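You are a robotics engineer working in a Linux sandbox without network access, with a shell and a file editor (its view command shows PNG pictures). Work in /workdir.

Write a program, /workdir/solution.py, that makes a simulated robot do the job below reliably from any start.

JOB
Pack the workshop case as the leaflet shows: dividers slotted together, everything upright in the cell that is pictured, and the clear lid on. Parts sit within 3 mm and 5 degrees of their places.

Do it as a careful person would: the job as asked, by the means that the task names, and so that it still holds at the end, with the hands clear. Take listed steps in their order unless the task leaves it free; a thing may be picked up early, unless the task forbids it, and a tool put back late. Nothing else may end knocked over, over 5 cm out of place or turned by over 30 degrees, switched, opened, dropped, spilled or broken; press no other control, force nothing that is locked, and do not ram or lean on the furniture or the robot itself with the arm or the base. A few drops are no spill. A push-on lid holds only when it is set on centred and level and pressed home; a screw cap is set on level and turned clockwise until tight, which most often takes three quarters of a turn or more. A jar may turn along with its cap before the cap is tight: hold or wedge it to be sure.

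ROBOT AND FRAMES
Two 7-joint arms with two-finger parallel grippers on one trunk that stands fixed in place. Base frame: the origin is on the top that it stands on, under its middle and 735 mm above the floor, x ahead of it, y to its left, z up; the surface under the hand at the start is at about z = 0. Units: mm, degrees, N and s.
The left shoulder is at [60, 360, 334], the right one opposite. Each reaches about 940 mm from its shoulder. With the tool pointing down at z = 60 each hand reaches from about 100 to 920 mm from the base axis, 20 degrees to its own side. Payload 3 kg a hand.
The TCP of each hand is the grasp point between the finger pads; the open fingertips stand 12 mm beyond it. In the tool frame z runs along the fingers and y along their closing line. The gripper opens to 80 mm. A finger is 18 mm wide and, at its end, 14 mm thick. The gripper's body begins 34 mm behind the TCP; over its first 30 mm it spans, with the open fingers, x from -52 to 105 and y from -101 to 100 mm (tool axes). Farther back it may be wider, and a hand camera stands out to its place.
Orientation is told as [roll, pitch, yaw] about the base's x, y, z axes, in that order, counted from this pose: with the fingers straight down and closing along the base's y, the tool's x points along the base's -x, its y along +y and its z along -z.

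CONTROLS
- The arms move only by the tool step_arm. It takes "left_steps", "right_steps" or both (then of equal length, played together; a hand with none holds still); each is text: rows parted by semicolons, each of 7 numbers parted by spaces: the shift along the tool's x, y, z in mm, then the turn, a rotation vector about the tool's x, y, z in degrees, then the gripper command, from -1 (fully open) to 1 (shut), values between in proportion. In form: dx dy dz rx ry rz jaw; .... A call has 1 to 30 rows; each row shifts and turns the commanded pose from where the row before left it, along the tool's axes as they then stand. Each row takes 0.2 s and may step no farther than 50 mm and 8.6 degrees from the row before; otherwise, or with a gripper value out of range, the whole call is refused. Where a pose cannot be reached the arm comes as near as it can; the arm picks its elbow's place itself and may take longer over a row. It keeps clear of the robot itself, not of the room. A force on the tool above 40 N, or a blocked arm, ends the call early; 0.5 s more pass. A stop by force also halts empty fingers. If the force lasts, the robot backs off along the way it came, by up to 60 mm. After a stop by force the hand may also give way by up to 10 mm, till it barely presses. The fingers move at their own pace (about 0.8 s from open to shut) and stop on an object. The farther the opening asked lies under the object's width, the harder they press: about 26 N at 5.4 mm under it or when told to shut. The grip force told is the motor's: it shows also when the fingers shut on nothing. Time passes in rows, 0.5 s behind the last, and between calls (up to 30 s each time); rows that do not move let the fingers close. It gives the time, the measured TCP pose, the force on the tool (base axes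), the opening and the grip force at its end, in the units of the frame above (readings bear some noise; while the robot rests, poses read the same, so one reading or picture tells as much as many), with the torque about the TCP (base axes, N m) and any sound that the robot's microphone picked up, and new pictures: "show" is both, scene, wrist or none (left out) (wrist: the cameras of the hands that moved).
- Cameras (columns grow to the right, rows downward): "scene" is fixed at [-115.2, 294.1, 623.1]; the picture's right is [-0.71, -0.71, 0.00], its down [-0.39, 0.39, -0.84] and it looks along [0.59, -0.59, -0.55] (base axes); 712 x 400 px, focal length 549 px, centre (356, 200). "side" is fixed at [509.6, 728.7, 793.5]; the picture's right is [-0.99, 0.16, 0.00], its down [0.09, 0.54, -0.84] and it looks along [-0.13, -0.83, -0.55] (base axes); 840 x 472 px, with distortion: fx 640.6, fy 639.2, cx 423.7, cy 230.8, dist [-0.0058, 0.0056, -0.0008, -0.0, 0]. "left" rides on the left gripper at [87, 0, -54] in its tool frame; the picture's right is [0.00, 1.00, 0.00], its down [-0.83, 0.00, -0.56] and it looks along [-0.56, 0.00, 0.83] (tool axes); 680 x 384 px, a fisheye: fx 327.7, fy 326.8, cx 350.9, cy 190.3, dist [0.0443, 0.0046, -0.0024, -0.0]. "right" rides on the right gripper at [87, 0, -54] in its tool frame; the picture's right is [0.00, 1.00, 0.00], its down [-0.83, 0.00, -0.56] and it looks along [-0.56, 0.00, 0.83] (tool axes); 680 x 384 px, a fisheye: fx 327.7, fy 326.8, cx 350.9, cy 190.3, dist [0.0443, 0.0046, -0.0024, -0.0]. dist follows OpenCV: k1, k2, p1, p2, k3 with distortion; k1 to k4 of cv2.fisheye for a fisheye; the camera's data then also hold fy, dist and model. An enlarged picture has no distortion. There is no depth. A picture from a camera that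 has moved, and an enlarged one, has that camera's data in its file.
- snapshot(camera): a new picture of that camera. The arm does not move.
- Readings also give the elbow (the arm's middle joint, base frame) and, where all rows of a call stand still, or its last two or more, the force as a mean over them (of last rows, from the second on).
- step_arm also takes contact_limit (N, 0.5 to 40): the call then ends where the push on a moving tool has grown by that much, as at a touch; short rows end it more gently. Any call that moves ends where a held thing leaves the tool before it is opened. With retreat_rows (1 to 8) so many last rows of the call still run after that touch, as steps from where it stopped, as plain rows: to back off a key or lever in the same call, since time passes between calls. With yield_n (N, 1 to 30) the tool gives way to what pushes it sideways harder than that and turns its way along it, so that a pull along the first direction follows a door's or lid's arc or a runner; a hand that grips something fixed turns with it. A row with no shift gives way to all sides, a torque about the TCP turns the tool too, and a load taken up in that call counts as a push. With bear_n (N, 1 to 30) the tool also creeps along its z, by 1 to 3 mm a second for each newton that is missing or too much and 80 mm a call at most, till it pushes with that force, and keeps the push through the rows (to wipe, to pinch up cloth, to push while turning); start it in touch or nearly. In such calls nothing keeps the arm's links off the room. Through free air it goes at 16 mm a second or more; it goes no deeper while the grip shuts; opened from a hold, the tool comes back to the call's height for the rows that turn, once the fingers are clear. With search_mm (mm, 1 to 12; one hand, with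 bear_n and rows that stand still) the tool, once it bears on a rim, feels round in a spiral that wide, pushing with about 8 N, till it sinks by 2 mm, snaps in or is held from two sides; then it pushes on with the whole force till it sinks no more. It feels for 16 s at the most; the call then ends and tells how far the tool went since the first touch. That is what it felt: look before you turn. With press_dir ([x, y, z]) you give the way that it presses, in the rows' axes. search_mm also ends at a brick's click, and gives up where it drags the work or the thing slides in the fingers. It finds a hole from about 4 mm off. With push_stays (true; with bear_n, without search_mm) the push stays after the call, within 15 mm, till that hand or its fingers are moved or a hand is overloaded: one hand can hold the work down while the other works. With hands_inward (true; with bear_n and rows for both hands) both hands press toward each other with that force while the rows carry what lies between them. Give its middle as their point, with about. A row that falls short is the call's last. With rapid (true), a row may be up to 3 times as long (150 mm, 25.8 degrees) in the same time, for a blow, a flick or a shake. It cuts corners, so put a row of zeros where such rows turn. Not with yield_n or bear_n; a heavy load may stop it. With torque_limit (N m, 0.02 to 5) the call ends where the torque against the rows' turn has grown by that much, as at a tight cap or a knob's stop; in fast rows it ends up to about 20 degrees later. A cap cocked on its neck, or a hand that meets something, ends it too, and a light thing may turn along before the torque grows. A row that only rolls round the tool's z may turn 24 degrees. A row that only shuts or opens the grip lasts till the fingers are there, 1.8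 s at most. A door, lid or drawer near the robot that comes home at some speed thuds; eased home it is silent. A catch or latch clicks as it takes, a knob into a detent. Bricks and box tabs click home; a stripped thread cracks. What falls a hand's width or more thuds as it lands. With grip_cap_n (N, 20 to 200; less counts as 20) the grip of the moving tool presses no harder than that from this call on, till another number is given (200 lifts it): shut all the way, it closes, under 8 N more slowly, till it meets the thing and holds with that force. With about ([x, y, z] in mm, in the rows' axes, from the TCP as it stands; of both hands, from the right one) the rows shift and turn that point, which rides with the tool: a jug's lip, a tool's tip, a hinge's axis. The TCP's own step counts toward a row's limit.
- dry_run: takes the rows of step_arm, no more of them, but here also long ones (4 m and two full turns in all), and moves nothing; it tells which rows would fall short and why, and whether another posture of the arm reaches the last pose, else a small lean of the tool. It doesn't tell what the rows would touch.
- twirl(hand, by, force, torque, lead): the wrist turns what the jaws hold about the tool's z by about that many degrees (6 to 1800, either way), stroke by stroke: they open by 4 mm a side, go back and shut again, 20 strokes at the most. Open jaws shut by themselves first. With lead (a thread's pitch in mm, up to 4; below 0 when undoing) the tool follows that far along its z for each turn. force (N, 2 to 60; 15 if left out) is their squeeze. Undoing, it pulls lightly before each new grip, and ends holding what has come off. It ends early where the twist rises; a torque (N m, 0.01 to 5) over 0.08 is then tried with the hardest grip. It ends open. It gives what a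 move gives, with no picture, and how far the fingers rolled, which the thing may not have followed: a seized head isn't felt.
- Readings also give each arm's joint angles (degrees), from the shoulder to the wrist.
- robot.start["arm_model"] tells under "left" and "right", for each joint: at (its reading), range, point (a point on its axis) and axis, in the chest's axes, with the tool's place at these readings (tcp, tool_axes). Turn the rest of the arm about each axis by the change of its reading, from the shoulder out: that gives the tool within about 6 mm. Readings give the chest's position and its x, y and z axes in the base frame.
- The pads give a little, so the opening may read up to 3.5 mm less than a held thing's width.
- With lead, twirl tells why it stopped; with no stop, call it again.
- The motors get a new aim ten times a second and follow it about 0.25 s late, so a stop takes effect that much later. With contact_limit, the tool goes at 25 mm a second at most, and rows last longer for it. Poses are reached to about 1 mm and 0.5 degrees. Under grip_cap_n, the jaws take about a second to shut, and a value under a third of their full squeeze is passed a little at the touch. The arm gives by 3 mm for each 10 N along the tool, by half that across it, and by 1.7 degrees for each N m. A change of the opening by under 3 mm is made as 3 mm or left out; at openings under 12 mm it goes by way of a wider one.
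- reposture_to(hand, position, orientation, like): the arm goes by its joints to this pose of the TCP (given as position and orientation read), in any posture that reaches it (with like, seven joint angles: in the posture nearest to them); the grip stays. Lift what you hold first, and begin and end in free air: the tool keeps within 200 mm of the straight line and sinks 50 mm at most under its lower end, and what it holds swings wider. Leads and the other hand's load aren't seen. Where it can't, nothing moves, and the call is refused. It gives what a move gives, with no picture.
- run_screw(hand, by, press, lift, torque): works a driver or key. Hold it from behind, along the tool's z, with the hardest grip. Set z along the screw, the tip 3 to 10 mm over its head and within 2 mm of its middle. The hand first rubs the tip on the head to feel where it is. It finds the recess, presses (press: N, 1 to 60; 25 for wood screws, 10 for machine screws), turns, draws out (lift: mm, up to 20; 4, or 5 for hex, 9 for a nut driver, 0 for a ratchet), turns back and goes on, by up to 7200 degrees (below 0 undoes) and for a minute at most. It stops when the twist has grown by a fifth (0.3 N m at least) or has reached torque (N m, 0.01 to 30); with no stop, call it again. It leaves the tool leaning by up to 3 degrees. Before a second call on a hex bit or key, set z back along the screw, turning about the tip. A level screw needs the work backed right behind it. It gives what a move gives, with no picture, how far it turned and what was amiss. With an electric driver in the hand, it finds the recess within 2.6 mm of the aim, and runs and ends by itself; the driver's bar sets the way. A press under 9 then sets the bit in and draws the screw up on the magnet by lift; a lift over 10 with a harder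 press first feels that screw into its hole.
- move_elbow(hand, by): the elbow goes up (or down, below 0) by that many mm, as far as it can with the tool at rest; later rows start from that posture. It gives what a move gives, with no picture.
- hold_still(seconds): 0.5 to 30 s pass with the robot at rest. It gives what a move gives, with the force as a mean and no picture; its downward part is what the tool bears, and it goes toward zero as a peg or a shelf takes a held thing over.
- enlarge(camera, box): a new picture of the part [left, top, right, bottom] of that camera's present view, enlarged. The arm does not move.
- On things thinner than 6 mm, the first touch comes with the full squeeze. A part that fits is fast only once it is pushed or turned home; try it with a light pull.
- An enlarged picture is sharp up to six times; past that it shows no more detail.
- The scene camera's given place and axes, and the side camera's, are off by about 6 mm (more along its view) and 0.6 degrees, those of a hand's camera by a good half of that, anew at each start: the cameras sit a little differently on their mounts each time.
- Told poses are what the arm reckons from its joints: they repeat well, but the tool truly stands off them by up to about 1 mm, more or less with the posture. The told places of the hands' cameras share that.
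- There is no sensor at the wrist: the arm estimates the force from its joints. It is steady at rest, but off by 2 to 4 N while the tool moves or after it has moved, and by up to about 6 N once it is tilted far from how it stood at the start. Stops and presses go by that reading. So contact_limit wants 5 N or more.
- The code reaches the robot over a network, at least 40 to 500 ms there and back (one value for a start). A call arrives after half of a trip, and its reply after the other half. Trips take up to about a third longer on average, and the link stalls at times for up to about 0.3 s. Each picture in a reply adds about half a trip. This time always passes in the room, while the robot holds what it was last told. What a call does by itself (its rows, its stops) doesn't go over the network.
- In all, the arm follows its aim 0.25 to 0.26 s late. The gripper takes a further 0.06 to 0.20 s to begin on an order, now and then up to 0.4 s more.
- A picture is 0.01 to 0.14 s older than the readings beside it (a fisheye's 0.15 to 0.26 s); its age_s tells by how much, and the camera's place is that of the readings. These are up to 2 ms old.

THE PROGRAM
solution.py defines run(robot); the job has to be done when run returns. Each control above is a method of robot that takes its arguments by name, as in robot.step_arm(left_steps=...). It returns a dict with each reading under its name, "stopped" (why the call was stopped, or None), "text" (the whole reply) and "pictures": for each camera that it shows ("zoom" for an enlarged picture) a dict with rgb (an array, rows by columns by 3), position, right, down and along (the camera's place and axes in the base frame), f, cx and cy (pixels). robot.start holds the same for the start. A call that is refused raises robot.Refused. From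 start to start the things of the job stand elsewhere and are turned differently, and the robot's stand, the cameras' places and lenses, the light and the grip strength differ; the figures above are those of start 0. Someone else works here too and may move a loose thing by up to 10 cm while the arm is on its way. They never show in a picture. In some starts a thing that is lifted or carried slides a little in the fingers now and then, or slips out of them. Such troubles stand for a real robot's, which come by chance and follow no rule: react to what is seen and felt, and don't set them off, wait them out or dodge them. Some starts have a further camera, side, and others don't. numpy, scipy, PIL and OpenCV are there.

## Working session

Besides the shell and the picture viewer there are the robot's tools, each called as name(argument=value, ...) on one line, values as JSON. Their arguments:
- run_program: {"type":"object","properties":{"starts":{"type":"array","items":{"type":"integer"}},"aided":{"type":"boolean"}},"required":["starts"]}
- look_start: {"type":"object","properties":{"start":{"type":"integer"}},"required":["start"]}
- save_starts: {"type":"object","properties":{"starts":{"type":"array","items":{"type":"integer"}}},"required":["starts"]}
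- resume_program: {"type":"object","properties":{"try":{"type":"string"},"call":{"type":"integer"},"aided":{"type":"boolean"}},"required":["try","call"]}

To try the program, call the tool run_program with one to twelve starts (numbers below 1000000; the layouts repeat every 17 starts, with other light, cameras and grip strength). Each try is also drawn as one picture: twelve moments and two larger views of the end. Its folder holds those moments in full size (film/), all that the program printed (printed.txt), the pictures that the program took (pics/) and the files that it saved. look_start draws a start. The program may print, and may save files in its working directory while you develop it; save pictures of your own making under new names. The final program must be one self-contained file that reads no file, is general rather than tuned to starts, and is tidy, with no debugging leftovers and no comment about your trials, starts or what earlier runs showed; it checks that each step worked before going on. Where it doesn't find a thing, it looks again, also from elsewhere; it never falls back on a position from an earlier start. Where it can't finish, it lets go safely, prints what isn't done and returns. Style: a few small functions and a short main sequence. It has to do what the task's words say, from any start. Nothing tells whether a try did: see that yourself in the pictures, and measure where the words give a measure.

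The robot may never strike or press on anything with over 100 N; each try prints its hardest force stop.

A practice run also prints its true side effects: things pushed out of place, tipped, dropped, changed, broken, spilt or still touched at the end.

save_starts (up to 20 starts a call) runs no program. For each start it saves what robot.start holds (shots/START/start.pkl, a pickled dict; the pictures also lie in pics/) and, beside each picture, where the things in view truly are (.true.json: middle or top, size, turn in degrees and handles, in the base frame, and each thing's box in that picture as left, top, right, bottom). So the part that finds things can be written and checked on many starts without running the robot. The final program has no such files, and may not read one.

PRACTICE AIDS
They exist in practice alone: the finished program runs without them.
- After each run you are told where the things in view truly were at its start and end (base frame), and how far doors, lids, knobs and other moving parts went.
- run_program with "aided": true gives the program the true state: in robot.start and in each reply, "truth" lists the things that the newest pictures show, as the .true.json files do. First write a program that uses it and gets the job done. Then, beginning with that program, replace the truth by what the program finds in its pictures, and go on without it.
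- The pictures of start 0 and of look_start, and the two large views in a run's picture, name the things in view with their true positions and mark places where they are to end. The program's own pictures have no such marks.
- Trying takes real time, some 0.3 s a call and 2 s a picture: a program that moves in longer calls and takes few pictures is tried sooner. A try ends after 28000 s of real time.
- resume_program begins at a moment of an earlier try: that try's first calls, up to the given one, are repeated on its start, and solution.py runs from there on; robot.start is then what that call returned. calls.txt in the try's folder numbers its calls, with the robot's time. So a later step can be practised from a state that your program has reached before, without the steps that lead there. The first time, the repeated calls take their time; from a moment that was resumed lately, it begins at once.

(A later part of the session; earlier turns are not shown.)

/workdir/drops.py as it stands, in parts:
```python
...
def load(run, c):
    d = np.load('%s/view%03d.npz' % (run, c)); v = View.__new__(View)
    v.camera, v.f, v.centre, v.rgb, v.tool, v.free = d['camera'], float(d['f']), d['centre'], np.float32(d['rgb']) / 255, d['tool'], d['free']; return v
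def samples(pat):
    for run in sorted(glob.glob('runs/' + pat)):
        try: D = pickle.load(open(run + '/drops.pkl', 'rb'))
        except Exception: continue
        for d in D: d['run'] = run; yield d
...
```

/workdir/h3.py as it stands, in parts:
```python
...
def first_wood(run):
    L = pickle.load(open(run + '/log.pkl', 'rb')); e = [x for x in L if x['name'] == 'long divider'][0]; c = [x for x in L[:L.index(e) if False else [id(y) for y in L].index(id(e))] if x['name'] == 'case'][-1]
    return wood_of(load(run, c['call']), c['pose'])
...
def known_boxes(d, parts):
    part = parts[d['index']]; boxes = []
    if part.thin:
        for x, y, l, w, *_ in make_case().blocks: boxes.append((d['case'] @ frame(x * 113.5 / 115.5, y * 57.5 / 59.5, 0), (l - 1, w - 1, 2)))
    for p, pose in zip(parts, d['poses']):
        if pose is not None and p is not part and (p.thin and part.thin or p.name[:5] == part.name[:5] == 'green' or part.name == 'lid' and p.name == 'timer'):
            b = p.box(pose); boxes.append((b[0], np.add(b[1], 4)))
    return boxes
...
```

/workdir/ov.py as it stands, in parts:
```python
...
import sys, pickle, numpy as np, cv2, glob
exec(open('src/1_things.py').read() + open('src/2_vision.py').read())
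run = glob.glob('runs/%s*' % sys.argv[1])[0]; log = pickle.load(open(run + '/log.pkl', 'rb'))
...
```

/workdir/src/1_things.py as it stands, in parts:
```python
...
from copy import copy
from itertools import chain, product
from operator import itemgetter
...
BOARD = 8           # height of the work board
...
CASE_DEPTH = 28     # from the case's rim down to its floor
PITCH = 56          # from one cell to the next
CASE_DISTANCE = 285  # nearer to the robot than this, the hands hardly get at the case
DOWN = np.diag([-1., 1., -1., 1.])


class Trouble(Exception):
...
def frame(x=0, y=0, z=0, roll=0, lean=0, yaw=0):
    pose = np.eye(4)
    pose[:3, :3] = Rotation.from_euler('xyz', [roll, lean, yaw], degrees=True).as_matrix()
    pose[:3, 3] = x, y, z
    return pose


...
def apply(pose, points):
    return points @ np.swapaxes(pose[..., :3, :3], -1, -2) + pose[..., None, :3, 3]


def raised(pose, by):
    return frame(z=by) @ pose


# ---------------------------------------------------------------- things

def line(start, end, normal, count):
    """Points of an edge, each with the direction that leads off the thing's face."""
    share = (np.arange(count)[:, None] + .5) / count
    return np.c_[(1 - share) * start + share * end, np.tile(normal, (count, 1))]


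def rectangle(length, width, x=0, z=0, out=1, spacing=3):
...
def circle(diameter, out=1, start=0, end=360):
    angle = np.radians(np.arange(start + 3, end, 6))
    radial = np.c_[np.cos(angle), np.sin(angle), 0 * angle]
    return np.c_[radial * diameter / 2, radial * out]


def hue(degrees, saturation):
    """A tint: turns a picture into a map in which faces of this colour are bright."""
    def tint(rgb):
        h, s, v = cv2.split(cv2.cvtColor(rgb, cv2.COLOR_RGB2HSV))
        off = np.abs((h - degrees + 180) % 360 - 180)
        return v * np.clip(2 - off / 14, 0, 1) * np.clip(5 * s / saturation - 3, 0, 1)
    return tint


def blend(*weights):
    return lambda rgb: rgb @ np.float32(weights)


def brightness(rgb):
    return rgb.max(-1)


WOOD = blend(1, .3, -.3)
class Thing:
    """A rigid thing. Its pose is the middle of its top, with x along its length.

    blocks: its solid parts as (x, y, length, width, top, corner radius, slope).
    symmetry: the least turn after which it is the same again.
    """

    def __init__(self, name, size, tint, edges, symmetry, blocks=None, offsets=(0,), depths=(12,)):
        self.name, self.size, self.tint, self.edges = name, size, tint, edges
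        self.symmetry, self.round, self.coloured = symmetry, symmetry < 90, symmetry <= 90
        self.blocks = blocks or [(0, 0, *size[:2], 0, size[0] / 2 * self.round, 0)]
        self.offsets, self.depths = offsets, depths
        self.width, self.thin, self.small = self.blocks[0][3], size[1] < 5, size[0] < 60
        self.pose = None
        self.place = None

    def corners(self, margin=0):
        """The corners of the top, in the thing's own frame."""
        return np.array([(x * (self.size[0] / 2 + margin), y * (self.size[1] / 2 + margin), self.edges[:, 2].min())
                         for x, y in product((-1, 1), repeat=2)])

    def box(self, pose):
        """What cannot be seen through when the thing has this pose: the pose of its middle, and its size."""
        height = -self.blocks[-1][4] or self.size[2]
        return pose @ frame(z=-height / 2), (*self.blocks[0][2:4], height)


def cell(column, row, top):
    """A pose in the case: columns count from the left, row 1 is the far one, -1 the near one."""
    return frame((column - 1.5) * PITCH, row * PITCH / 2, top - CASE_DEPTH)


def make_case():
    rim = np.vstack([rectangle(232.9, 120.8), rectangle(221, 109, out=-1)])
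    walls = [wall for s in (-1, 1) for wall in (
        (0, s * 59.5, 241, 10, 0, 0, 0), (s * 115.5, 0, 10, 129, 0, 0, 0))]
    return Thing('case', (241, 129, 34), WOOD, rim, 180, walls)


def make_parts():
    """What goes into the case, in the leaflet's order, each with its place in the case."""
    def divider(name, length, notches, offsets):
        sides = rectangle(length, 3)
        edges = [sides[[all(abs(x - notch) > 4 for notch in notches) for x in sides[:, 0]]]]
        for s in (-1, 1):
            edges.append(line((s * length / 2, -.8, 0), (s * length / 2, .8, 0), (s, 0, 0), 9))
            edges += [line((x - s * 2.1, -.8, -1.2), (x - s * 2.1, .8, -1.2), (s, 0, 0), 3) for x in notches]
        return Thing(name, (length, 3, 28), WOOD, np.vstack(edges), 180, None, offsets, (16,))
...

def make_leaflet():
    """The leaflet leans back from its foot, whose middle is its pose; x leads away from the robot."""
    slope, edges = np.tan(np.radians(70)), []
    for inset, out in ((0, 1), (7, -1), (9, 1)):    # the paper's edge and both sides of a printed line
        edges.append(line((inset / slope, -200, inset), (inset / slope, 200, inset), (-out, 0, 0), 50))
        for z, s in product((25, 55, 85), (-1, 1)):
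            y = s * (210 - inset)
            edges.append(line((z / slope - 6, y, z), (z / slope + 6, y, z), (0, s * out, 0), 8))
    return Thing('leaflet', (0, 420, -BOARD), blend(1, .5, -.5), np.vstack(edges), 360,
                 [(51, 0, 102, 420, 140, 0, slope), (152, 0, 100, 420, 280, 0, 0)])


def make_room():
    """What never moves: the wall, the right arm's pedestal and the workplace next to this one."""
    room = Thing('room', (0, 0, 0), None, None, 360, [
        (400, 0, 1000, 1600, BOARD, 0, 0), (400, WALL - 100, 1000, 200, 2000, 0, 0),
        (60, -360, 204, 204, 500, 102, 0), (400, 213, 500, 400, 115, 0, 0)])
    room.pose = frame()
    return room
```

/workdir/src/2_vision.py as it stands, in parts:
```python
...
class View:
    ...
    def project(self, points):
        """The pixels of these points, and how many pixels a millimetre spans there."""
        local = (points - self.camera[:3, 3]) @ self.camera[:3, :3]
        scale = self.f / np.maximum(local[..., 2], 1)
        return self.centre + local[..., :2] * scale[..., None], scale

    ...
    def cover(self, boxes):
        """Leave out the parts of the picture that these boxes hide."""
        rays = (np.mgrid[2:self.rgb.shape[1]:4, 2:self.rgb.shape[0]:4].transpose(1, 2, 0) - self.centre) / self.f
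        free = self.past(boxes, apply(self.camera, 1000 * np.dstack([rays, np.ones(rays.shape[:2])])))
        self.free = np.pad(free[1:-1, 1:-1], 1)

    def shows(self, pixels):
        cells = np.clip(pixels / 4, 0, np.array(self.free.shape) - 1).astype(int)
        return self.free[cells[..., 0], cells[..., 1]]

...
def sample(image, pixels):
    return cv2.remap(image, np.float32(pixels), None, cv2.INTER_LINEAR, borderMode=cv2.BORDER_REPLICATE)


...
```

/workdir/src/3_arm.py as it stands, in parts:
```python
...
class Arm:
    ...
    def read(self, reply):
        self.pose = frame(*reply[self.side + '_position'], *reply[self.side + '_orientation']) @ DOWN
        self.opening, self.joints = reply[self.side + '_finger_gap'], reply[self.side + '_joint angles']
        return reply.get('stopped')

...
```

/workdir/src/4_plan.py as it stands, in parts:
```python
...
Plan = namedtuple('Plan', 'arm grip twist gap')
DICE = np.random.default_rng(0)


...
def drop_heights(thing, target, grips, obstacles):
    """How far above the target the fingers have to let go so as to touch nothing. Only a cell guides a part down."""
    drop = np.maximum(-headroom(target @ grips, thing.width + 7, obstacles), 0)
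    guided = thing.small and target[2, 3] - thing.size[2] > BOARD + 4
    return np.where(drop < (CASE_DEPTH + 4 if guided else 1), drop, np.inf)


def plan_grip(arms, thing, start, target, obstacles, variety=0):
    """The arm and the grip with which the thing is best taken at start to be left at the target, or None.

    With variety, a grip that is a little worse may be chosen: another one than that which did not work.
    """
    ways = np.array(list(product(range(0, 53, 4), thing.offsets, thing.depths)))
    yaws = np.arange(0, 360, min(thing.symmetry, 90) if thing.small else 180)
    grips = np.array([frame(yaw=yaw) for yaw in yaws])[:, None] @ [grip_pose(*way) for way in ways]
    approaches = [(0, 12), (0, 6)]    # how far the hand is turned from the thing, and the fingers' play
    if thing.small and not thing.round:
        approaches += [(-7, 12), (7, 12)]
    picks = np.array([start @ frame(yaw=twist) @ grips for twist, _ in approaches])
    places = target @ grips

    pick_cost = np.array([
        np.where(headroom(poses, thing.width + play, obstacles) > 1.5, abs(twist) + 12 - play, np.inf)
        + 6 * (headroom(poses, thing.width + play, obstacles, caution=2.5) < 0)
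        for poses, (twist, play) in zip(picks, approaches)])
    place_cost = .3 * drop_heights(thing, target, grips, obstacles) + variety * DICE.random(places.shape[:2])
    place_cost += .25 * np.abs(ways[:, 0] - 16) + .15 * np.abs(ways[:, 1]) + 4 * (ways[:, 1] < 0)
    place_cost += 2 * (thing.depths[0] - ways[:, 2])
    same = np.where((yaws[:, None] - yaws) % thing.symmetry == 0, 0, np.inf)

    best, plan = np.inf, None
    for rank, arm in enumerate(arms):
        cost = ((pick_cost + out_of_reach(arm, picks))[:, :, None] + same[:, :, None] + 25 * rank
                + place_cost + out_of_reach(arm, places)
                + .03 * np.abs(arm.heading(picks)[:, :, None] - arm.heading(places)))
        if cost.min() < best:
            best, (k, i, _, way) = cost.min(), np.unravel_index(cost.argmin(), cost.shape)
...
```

View /workdir/v/a.png

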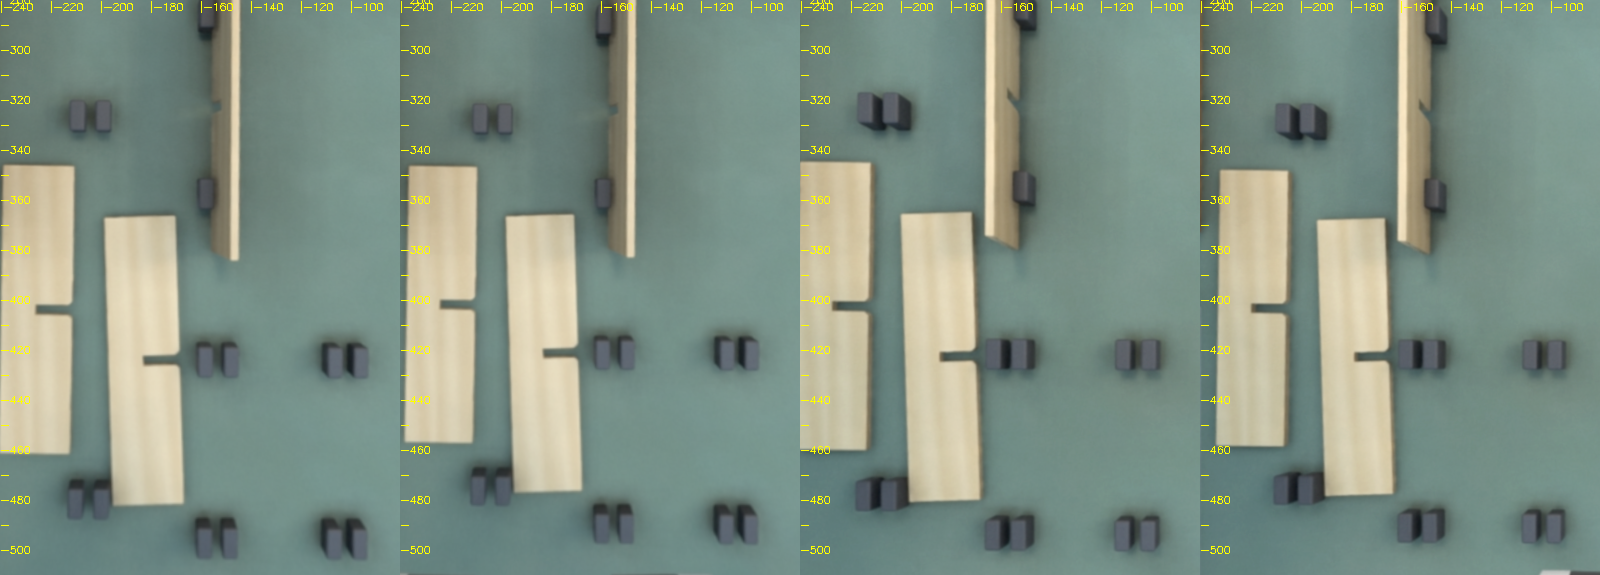

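```bash
cd /workdir && cp -r src src_v2 && python3 - <<'E'
def sub(path, *pairs):
    s = open(path).read()
    for a, b in pairs:
        assert s.count(a) == 1, (path, a, s.count(a))
        s = s.replace(a, b)
    open(path, 'w').write(s)

sub('src/1_things.py',
("from itertools import chain, product", "from itertools import chain, permutations, product"),
("DOWN = np.diag([-1., 1., -1., 1.])\n", "DOWN = np.diag([-1., 1., -1., 1.])\nDICE = np.random.default_rng(0)\n"),
('''def raised(pose, by):
    return frame(z=by) @ pose
''', '''def raised(pose, by):
    return frame(z=by) @ pose


def slant(pose):
    return np.degrees(np.arccos(np.clip(pose[2, 2], -1, 1)))


QUARTER_TURNS = np.array([frame(0, 0, 0, roll, lean, yaw) for yaw in range(0, 360, 90)
                          for roll, lean in ((0, 0), (90, 0), (180, 0), (270, 0), (0, 90), (0, 270))])
'''),
('''def hue(degrees, saturation):''', '''def surface(size, drum=False):
    """A skin all over a box or a drum. Each row: a point, its outward direction times its share, its kind."""
    faces = []
    for axis, side in product(range(3), (-1, 1)):
        ticks = [(np.arange(n) + .5) / n - .5 for n in np.maximum(np.array(size) // 5, 2)]
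        ticks[axis] = side / 2
        spots = np.stack(np.meshgrid(*ticks), -1).reshape(-1, 3)
        normals = np.tile(np.eye(3)[axis] * side * np.prod(size) / size[axis] / len(spots), (len(spots), 1))
        if drum and axis < 2:
            angle = np.pi / 2 * (axis + 1 - side + spots[:, 1 - axis])
            spots[:, :2] = np.c_[np.cos(angle), np.sin(angle)] / 2
            normals[:, :2] = spots[:, :2] * norm(normals[0]) * np.pi / 2
        face = np.c_[(spots - (0, 0, .5)) * size, normals / 2000, np.zeros(len(spots))]
        faces.append(face[norm(spots[:, :2], axis=1) < (.51 if drum else 1)])
    return np.vstack(faces)


def seam(edges):
    """A skin along the edges of a level face: points just inside are of the first kind, just outside of the second."""
    return np.vstack([np.c_[edges[:, :3] + (2.6 * kind - 1.3) * edges[:, 3:],
                            np.tile((0, 0, 1 / len(edges), kind), (len(edges), 1))] for kind in (0, 1)])


def hue(degrees, saturation):'''),
('''    blocks: its solid parts as (x, y, length, width, top, corner radius, slope).
    symmetry: the least turn after which it is the same again.
    """

    def __init__(self, name, size, tint, edges, symmetry, blocks=None, offsets=(0,), depths=(12,)):
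        self.name, self.size, self.tint, self.edges = name, size, tint, edges
''', '''    tint, edges: how it is found when it stands upright; skin: how it is found when it has fallen.
    symmetry: the least turn after which it is the same again.
    blocks: its solid parts as (x, y, length, width, top, corner radius, slope).
    offsets, depths, turns: where along it, how far down and in which directions it may be gripped.
    """
    pose = place = flat = None
    fallen = False

    def __init__(self, name, size, tint, edges, symmetry, skin=None, blocks=None, offsets=(0,), depths=(12,)):
        self.name, self.size, self.tint, self.edges, self.skin = name, size, tint, edges, skin
'''),
('''        self.offsets, self.depths = offsets, depths
        self.width, self.thin, self.small = self.blocks[0][3], size[1] < 5, size[0] < 60
        self.pose = None
        self.place = None
''', '''        self.width, self.thin, self.small = self.blocks[0][3], min(size) == 3, size[0] < 60
        self.offsets, self.depths = offsets, depths
        self.turns = np.arange(0, 360, min(symmetry, 90) if self.small else 180)
        self.whole, self.shift = self, frame()
'''),
('''        return pose @ frame(z=-height / 2), (*self.blocks[0][2:4], height)
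''', '''        return pose @ frame(z=-height / 2), (*self.blocks[0][2:4], height)

    def stand_in(self, turn, offsets, depths):
        """An upright box that stands for this thing with another side up, to plan a grip with."""
        size = tuple((np.abs(turn[:3, :3].T) @ self.size).round(1))
        other = Thing(self.name, size, self.tint, rectangle(*size[:2]), 180, None, None, offsets, depths)
        other.whole, other.shift = self, frame(z=-self.size[2] / 2) @ turn @ frame(z=size[2] / 2)
        other.small, other.turns = False, np.array([0, 180])
        other.pose = None if self.pose is None else self.pose @ other.shift
        return other
'''),
("    return Thing('case', (241, 129, 34), WOOD, rim, 180, walls)", "    return Thing('case', (241, 129, 34), WOOD, rim, 180, None, walls)"),
("""np.vstack(edges), 360,
                 [(51,""", """np.vstack(edges), 360, None,
                 [(51,"""),
("Thing('room', (0, 0, 0), None, None, 360, [", "Thing('room', (0, 0, 0), None, None, 360, None, ["),
)
s = open('src/1_things.py').read()
a, b = s.index('def make_parts():'), s.index('def make_leaflet():')
s = s[:a] + '''def make_divider(name, length, notches, notched_edge, offsets):
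    """notched_edge is 1 where the notches are cut into the top edge, -1 where into the bottom edge."""
    def outline(width, count):
        return [edge for s in (-1, 1) for edge in (
            line((-length / 2, s * width / 2, 0), (length / 2, s * width / 2, 0), (0, s, 0), 24),
            line((s * length / 2, 1 - width / 2, 0), (s * length / 2, width / 2 - 1, 0), (s, 0, 0), count))]

    sides, gaps = rectangle(length, 3), notches if notched_edge > 0 else ()
    edges = [sides[[all(abs(x - gap) > 4 for gap in gaps) for x in sides[:, 0]]]]
    for s in (-1, 1):
        edges.append(line((s * length / 2, -.8, 0), (s * length / 2, .8, 0), (s, 0, 0), 9))
        edges += [line((x - s * 2.1, -.8, -1.2), (x - s * 2.1, .8, -1.2), (s, 0, 0), 3) for x in gaps]
    divider = Thing(name, (length, 3, 28), WOOD, np.vstack(edges), 180, seam(np.vstack(outline(3, 4))),
                    None, offsets, (16,))
    cuts = [line((x - s * 1.7, 2 * notched_edge, 0), (x - s * 1.7, 13 * notched_edge, 0), (s, 0, 0), 3 // len(notches))
            for x, s in product(notches, (-1, 1))]
    divider.flat = divider.stand_in(frame(roll=90), np.arange(length / 2 - 9, 30, -6), (-3,))
    divider.flat.skin, divider.flat.turns = seam(np.vstack(outline(28, 10) + cuts)), np.array([0])
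    return divider


def make_cube(name, tint):
    return Thing(name, (50, 50, 46), tint, rectangle(49.6, 49.6), 90, surface((50, 50, 46)), None, (0, 8, -8), (14, 9))


def make_tub(name, tint):
    cap = surface((50, 50, 9), drum=True)
    return Thing(name, (50, 50, 45), tint, circle(49.3), 15, cap[cap[:, 5] >= 0], depths=(14, 9))


def make_roll(name, tint):
    edges, skin = np.vstack([circle(49.1), circle(28.6, out=-1)[::2]]), surface((50, 50, 22), drum=True)
    rings = skin[(skin[:, 5] != 0) & (norm(skin[:, :2], axis=1) > 14)]
    return Thing(name, (50, 50, 22), tint, edges, 15, rings, depths=(8,))


def make_timer():
    across = np.array([np.cos(np.radians(198)), np.sin(np.radians(198)), 0])
    dial = np.vstack([circle(40), circle(33.4, -1, 96, 192), line((0, 5, 0), (0, 15, 0), (-1, 0, 0), 15),
                      line(5 * across, 15 * across, np.cross(across, (0, 0, 1)), 15)])
    skin = surface((50, 50, 40))
    skin[:, 6] = norm(skin[:, :3], axis=1) < 20
    return Thing('timer', (50, 50, 40), blend(0, .5, .5), dial, 360, skin, None, (0, 8, -8), (12, 9))


def make_lid():
    outline = np.vstack([rectangle(79.4, 13.4, spacing=1.5), rectangle(241, 129, z=-24, out=-1, spacing=5)])
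    handle = surface((80, 14, 24))
    return Thing('lid', (241, 129, 57), blend(0, -.3, -.7), outline, 180, handle[handle[:, 5] >= 0],
                 [(0, 0, 80, 14, 0, 0, 0), (0, 0, 241, 129, -24, 0, 0)], (0, 14, 28), (18,))


def make_parts():
    """What goes into the case, in the leaflet's order, each with its place in the case."""
    plan = [
        (make_divider('long divider', 226, (-PITCH, 0, PITCH), 1, (28, -28)), frame()),
        *[(make_divider('short divider', 114, (0,), -1, (24, 30, -28)), frame(x, yaw=90)) for x in (-PITCH, 0, PITCH)],
        (make_cube('pink cube', hue(320, .3)), cell(0, 1, 46)),
        (make_cube('yellow cube', hue(57, .65)), cell(1, 1, 46)),
        (make_cube('green cube', hue(147, .68)), cell(2, 1, 46)),
        (make_cube('blue cube', hue(223, .72)), cell(3, 1, 46)),
        (make_tub('pin tub', hue(26, .66)), cell(0, -1, 45)),
        (make_timer(), cell(1, -1, 40)),
        (make_roll('red roll', hue(358, .55)), cell(2, -1, 22)),
        (make_tub('magnet tub', hue(262, .42)), cell(3, -1, 45)),
        (make_roll('green roll', hue(147, .68)), cell(2, -1, 44)),
        (make_lid(), frame(z=49))]
    for part, place in plan:
        part.place = place
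    return [part for part, _ in plan]


''' + s[b:]
open('src/1_things.py', 'w').write(s)

open('src/2_vision.py', 'a').write('''

def evidence(view, thing, wood, boxes):
    """How much each pixel speaks for the thing's two kinds of skin. Colours count relative to the case's wood."""
    r, g, b = np.moveaxis(view.rgb / wood, -1, 0)
    if thing.thin:
        pale = np.clip(r + g - 1.7, 0, 1) * (g < 1.35 * r) * (b < 1.35 * g) * (b > .8 * g)
        votes = np.dstack([pale, -pale])
    else:
        dark = (g < .62) & (g < 1.5 * r) & (b > .95 * r) & (b > .9 * g) & (b < 1.8 * g)
        own = thing.tint(view.rgb) > .5 * brightness(view.rgb) if thing.coloured else dark
        votes = np.where(np.dstack([own, b > 1.6]), 1, -.4)
    pixels, unknown = np.mgrid[:r.shape[1], :r.shape[0]].T, copy(view)
    unknown.cover(boxes)
    return np.float32(votes * (view.shows(pixels) & unknown.shows(pixels))[..., None])


def guesses(view, votes, count=7000):
    """Random poses, roughly level, that lie behind the pixels which speak for a thing."""
    spots = np.argwhere(votes[..., 0] > .5)[:, ::-1]
    pixels = DICE.choice(spots, count) if len(spots) else np.tile(view.centre, (count, 1))
    rays = np.c_[(pixels - view.centre) / view.f, np.ones(count)] @ view.camera[:3, :3].T
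    poses = np.tile(np.eye(4), (count, 1, 1))
    poses[:, :3, 3] = view.camera[:3, 3] + rays * (DICE.uniform(BOARD, 80, (count, 1)) - view.camera[2, 3]) / rays[:, 2:]
    angles = np.c_[DICE.normal(0, .25, (count, 2)), DICE.uniform(0, 2 * np.pi, count)]
    poses[:, :3, :3] = Rotation.from_euler('xyz', angles).as_matrix()
    return poses


def climb(rate, poses, keep, size, step):
    """Take the best poses and improve each by random changes that move a thing of this size by about a step."""
    scores, tries = rate(poses), 600 // keep
    best = np.argsort(-scores)[:keep]
    poses, scores = poses[best], scores[best]
    reach = np.r_[1 + np.divide(size, 100), 2 / np.hypot(np.roll(size, 1), np.roll(size, 2))]
    for _ in range(25):
        moves = DICE.normal(size=(keep * tries, 6)) * DICE.uniform(.1, 1.5, (keep * tries, 1)) * step * reach
        changes = np.tile(np.eye(4), (len(moves), 1, 1))
        changes[:, :3, 3], changes[:, :3, :3] = moves[:, :3], Rotation.from_rotvec(moves[:, 3:]).as_matrix()
        new = np.repeat(poses, tries, 0) @ changes
        new_scores = rate(new)
        best = new_scores.reshape(keep, tries).argmax(1) + tries * np.arange(keep)
        better = new_scores[best] > scores
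        poses[better], scores[better] = new[best][better], new_scores[best][better]
    return poses, scores


def hunt(views, thing, wood, boxes, area):
    """The pose, with any side up, at which the thing's skin agrees best with the views, and how well it does."""
    def rate(poses):
        poses = np.float32(poses)
        points, normals = apply(poses, skin[:, :3]), skin[:, 3:6] @ np.swapaxes(poses[:, :3, :3], 1, 2)
        total = 0
        for view, votes in zip(views, blurred):
            toward = np.float32(view.camera[:3, 3] - poses[:, :3, 3])
            facing = np.maximum(normals @ (toward / norm(toward, axis=1, keepdims=True))[..., None], 0)
            total = total + np.sum(facing * kinds * sample(votes, view.project(points)[0]), (1, 2))
        astray = norm(poses[:, :2, 3] - np.clip(poses[:, :2, 3], area.min(0), area.max(0)), axis=1)
        return total / len(views) - .02 * (astray + np.maximum(BOARD - points[..., 2].min(1), 0))

    middle = (thing.skin[:, :3].min(0) + thing.skin[:, :3].max(0)) / 2
    skin, kinds = np.float32(thing.skin[:, :6] - np.r_[middle, 0, 0, 0]), np.eye(2)[np.int_(thing.skin[:, 6])]
    maps = [evidence(view, thing, wood, boxes) for view in views]
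    poses = np.vstack([guesses(view, votes) for view, votes in zip(views, maps)])
    for step, keep in ((6, 600), (4, 200), (2.5, 60), (1.5, 20), (.8, 8), (.4, 3)):
        blurred = [cv2.GaussianBlur(votes, (0, 0), .4 * step * view.f / view.camera[2, 3])
                   for view, votes in zip(views, maps)]
        if keep in (60, 8):
            poses = (poses[:, None] @ QUARTER_TURNS).reshape(-1, 4, 4)
        poses, scores = climb(rate, poses, keep, thing.box(frame())[1], step)
    return poses[scores.argmax()] @ frame(*-middle), scores.max()
''')
sub('src/4_plan.py', ("DICE = np.random.default_rng(0)\n", ""),
("    yaws = np.arange(0, 360, min(thing.symmetry, 90) if thing.small else 180)\n", ""),
("for yaw in yaws])[:, None]", "for yaw in thing.turns])[:, None]"),
("np.where((yaws[:, None] - yaws) % thing.symmetry", "np.where((thing.turns[:, None] - thing.turns) % thing.symmetry"),
("(CASE_DEPTH + 4 if guided else 1)", "(CASE_DEPTH + 4 if guided else 1 if thing is thing.whole else 7)"))
E
cat > h6.py <<'E'
from drops import *
from h3 import first_wood, draw, known_boxes
area = np.array([(200, -660), (520, -75)])
ims = []; prev = None
for k, d in enumerate(samples(sys.argv[1])):
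    if prev != d['run']: old = []
    prev = d['run']
    parts = make_parts(); part = parts[d['index']]
    wood = first_wood(d['run']); t = d['truth']
    if t['centre'][2] > 200: continue
    boxes = known_boxes(d, parts) + (old if part.thin or part.name == 'lid' else []) + [(d["leaflet"] @ frame(-12, lean=20) @ frame(z=150), (2, 900, 300))]
    for w in ('wide', 'near'):
        views = [load(d['run'], c) for c in d[w]]; t0 = time.time()
        res = [(*hunt(views, x, wood, boxes, area), x) for x in (part, part.flat) if x]
        pose, score, x = max(res, key=itemgetter(1)); pose = pose @ inv(x.shift)
        c = apply(pose, np.array([[0, 0, -part.size[2] / 2]]))[0]
        print(k, part.name[:7], c - t['centre'], 'tilt %.0f/%d' % (slant(pose), t['tilt']), 's %.2f' % score, '%.0fs' % (time.time() - t0), end=' | ', flush=True)
    print()
    b = part.box(pose); old = old + [(b[0], np.add(b[1], 4))]
E
export OMP_NUM_THREADS=1; python3 h6.py '029*' > v/o1.txt 2>&1 & python3 h6.py '030*'; wait; cat v/o1.txt
```

```text
0 timer [-2.7  1.5 -9.3] tilt 90/90 s 1.39 9s | 0 timer [ -0.5  -0.6 -13.5] tilt 142/90 s 1.32 13s | 
1 red rol [-1.3  1.  -0.6] tilt 173/0 s 0.51 2s | 1 red rol [0.  0.9 0. ] tilt 180/0 s 0.57 3s | 
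2 magnet  [-0.4  0.9 -1.9] tilt 57/58 s 0.50 3s | 2 magnet  [ 1.   1.5 -1. ] tilt 56/58 s 0.58 4s | 
3 green r [0.7 2.3 1. ] tilt 2/180 s 0.34 2s | 3 green r [0.5 1.  0.2] tilt 180/180 s 0.59 3s | 
4 lid [-1.2  0.1 -0.2] tilt 41/36 s 0.94 3s | 4 lid [-0.6  0.4 -0.3] tilt 40/36 s 0.93 4s | 
5 pink cu [-1.6 -0.9 -1.4] tilt 39/40 s 1.89 10s | 5 pink cu [-0.4 -0.8 -0.6] tilt 139/40 s 1.28 16s | 
6 yellow  [-1.5  1.5 -6.3] tilt 49/52 s 1.91 10s | 6 yellow  [ 0.4  1.  -3.1] tilt 131/52 s 1.81 15s | 
7 green c [-1.   0.5  0.6] tilt 90/90 s 1.10 10s | 7 green c [0.5 1.1 1.5] tilt 93/90 s 1.48 14s | 
8 pink cu [-1.3 -0.5 -0.4] tilt 142/39 s 1.74 9s | 8 pink cu [-0.9 -0.2  0.1] tilt 40/39 s 1.52 14s | 
9 timer [-0.4 -0.8 -1.4] tilt 45/46 s 0.94 11s | 9 timer [ 0.2 -0.4 -0.8] tilt 46/46 s 0.98 15s | 
11 magnet  [-0.9  3.1 -3.3] tilt 5/0 s 0.60 3s | 11 magnet  [ 0.4  1.  -0.7] tilt 1/0 s 0.93 4s | 
12 green r [0.8 1.5 0.6] tilt 1/180 s 0.37 2s | 12 green r [0.4 0.3 0.3] tilt 179/180 s 0.60 3s | 
0 long di [-0.3  1.1  0.6] tilt 91/90 s 0.69 5s | 0 long di [-0.6  0.6 -0.4] tilt 90/90 s 0.72 6s | 
1 short d [-0.2  0.5  0.6] tilt 92/90 s 0.75 4s | 1 short d [-0.6  0.5 -1. ] tilt 91/90 s 0.86 7s | 
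2 short d [-0.2  1.7 -0.2] tilt 88/89 s 0.47 5s | 2 short d [-0.2  1.  -0.1] tilt 91/89 s 0.50 7s | 
3 short d [-0.4 -0.9  0.1] tilt 27/23 s 0.55 5s | 3 short d [-0.5  1.3  0.4] tilt 23/23 s 0.46 7s | 
4 short d [-0.6  0.5 -1.7] tilt 96/90 s 0.52 5s | 4 short d [-0.4  0.9 -1.1] tilt 93/90 s 0.61 7s | 
6 short d [ 28.2 344.5 -20.5] tilt 20/90 s 0.62 5s | 6 short d [-1.   0.9 -0.6] tilt 90/90 s 0.53 7s | 
7 short d [-0.6  0.  -0.9] tilt 95/90 s 0.63 6s | 7 short d [-0.4 -0.3 -0.4] tilt 91/90 s 0.89 7s | 
8 short d [-1.  -0.8 -1.5] tilt 90/90 s 0.43 5s | 8 short d [-0.3 -0.7 -1.1] tilt 89/90 s 0.41 7s | 
9 short d [-0.2 -0.1 -0.4] tilt 90/90 s 0.70 5s | 9 short d [-0.1  0.  -0.6] tilt 91/90 s 0.67 7s | 
10 short d [ 0.1 -1.8  0.4] tilt 14/23 s 0.59 5s | 10 short d [-0.2 -4.3 -0.8] tilt 1/23 s 0.54 6s | 
11 short d [ 0.5  0.3 -0.8] tilt 90/90 s 0.40 4s | 11 short d [0.4 0.5 0.2] tilt 92/90 s 0.40 6s | 
12 long di [-5.2  1.2 -2.4] tilt 17/8 s 0.66 4s | 12 long di [-0.1  1.1 -0.2] tilt 8/8 s 0.64 7s | 
13 short d [ 0.6  1.  -1. ] tilt 92/90 s 0.80 4s | 13 short d [ 0.4  0.9 -1.1] tilt 90/90 s 0.85 7s | 
14 short d [1.2 6.8 0.5] tilt 14/8 s 0.63 6s | 14 short d [ 0.6  3.3 -0.6] tilt 1/8 s 0.87 8s | 
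15 short d [ 0.3  1.4 -0.6] tilt 91/90 s 0.68 5s | 15 short d [ 0.1  1.6 -1.1] tilt 91/90 s 0.87 7s | 
```

```bash
cd /workdir && wc -l src/*.py && diff -q src src_v2; grep -n "^def \|^class \|^QUARTER\|^DICE" src/1_things.py src/2_vision.py src/4_plan.py | cut -c1-110; head -c 300 solution.py; wc -l solution.py
```

```text
  270 src/1_things.py
  233 src/2_vision.py
  154 src/3_arm.py
   66 src/4_plan.py
  470 src/5_job.py
   75 src/9_debug.py
 1268 total
Files src/1_things.py and src_v2/1_things.py differ
Files src/2_vision.py and src_v2/2_vision.py differ
Files src/4_plan.py and src_v2/4_plan.py differ
src/1_things.py:25:DICE = np.random.default_rng(0)
src/1_things.py:28:class Trouble(Exception):
src/1_things.py:34:def frame(x=0, y=0, z=0, roll=0, lean=0, yaw=0):
src/1_things.py:41:def figures(pose):
src/1_things.py:46:def apply(pose, points):
src/1_things.py:50:def raised(pose, by):
src/1_things.py:54:def slant(pose):
src/1_things.py:58:QUARTER_TURNS = np.array([frame(0, 0, 0, roll, lean, yaw) for yaw in range(0, 360, 90)
src/1_things.py:64:def line(start, end, normal, count):
src/1_things.py:70:def rectangle(length, width, x=0, z=0, out=1, spacing=3):
src/1_things.py:79:def circle(diameter, out=1, start=0, end=360):
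src/1_things.py:85:def surface(size, drum=False):
src/1_things.py:102:def seam(edges):
src/1_things.py:108:def hue(degrees, saturation):
src/1_things.py:117:def blend(*weights):
src/1_things.py:121:def brightness(rgb):
src/1_things.py:128:class Thing:
src/1_things.py:168:def cell(column, row, top):
src/1_things.py:173:def make_case():
src/1_things.py:180:def make_divider(name, length, notches, notched_edge, offsets):
src/1_things.py:201:def make_cube(name, tint):
src/1_things.py:205:def make_tub(name, tint):
src/1_things.py:210:def make_roll(name, tint):
src/1_things.py:216:def make_timer():
src/1_things.py:225:def make_lid():
src/1_things.py:232:def make_parts():
src/1_things.py:252:def make_leaflet():
src/1_things.py:264:def make_room():
src/2_vision.py:13:def camera_pose(picture):
src/2_vision.py:20:class View:
src/2_vision.py:82:def sample(image, pixels):
src/2_vision.py:86:def fit(view, thing, pose, slack, window=3):
src/2_vision.py:109:def depth_inside(block, pose, points):
src/2_vision.py:120:def outline_field(views, thing, grid, others):
src/2_vision.py:136:def search(views, thing, middle, span, top, yaws=None, others=()):
src/2_vision.py:165:def evidence(view, thing, wood, boxes):
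src/2_vision.py:180:def guesses(view, votes, count=7000):
src/2_vision.py:192:def climb(rate, poses, keep, size, step):
src/2_vision.py:210:def hunt(views, thing, wood, boxes, area):
src/4_plan.py:8:def grip_pose(lean, offset, depth):
src/4_plan.py:14:def out_of_reach(arm, poses):
src/4_plan.py:19:def drop_heights(thing, target, grips, obstacles):
src/4_plan.py:26:def plan_grip(arms, thing, start, target, obstacles, variety=0):
src/4_plan.py:59:def plan_release(arm, target, obstacles):
"""Pack the workshop case as its leaflet shows.

Lengths are in mm, angles in degrees, poses are 4x4 matrices in the base frame.
Things are found by fitting their outlines to pictures from the hand cameras.
"""
from collections import namedtuple
from copy import copy
from itertools import chain, pro1046 solution.py
```

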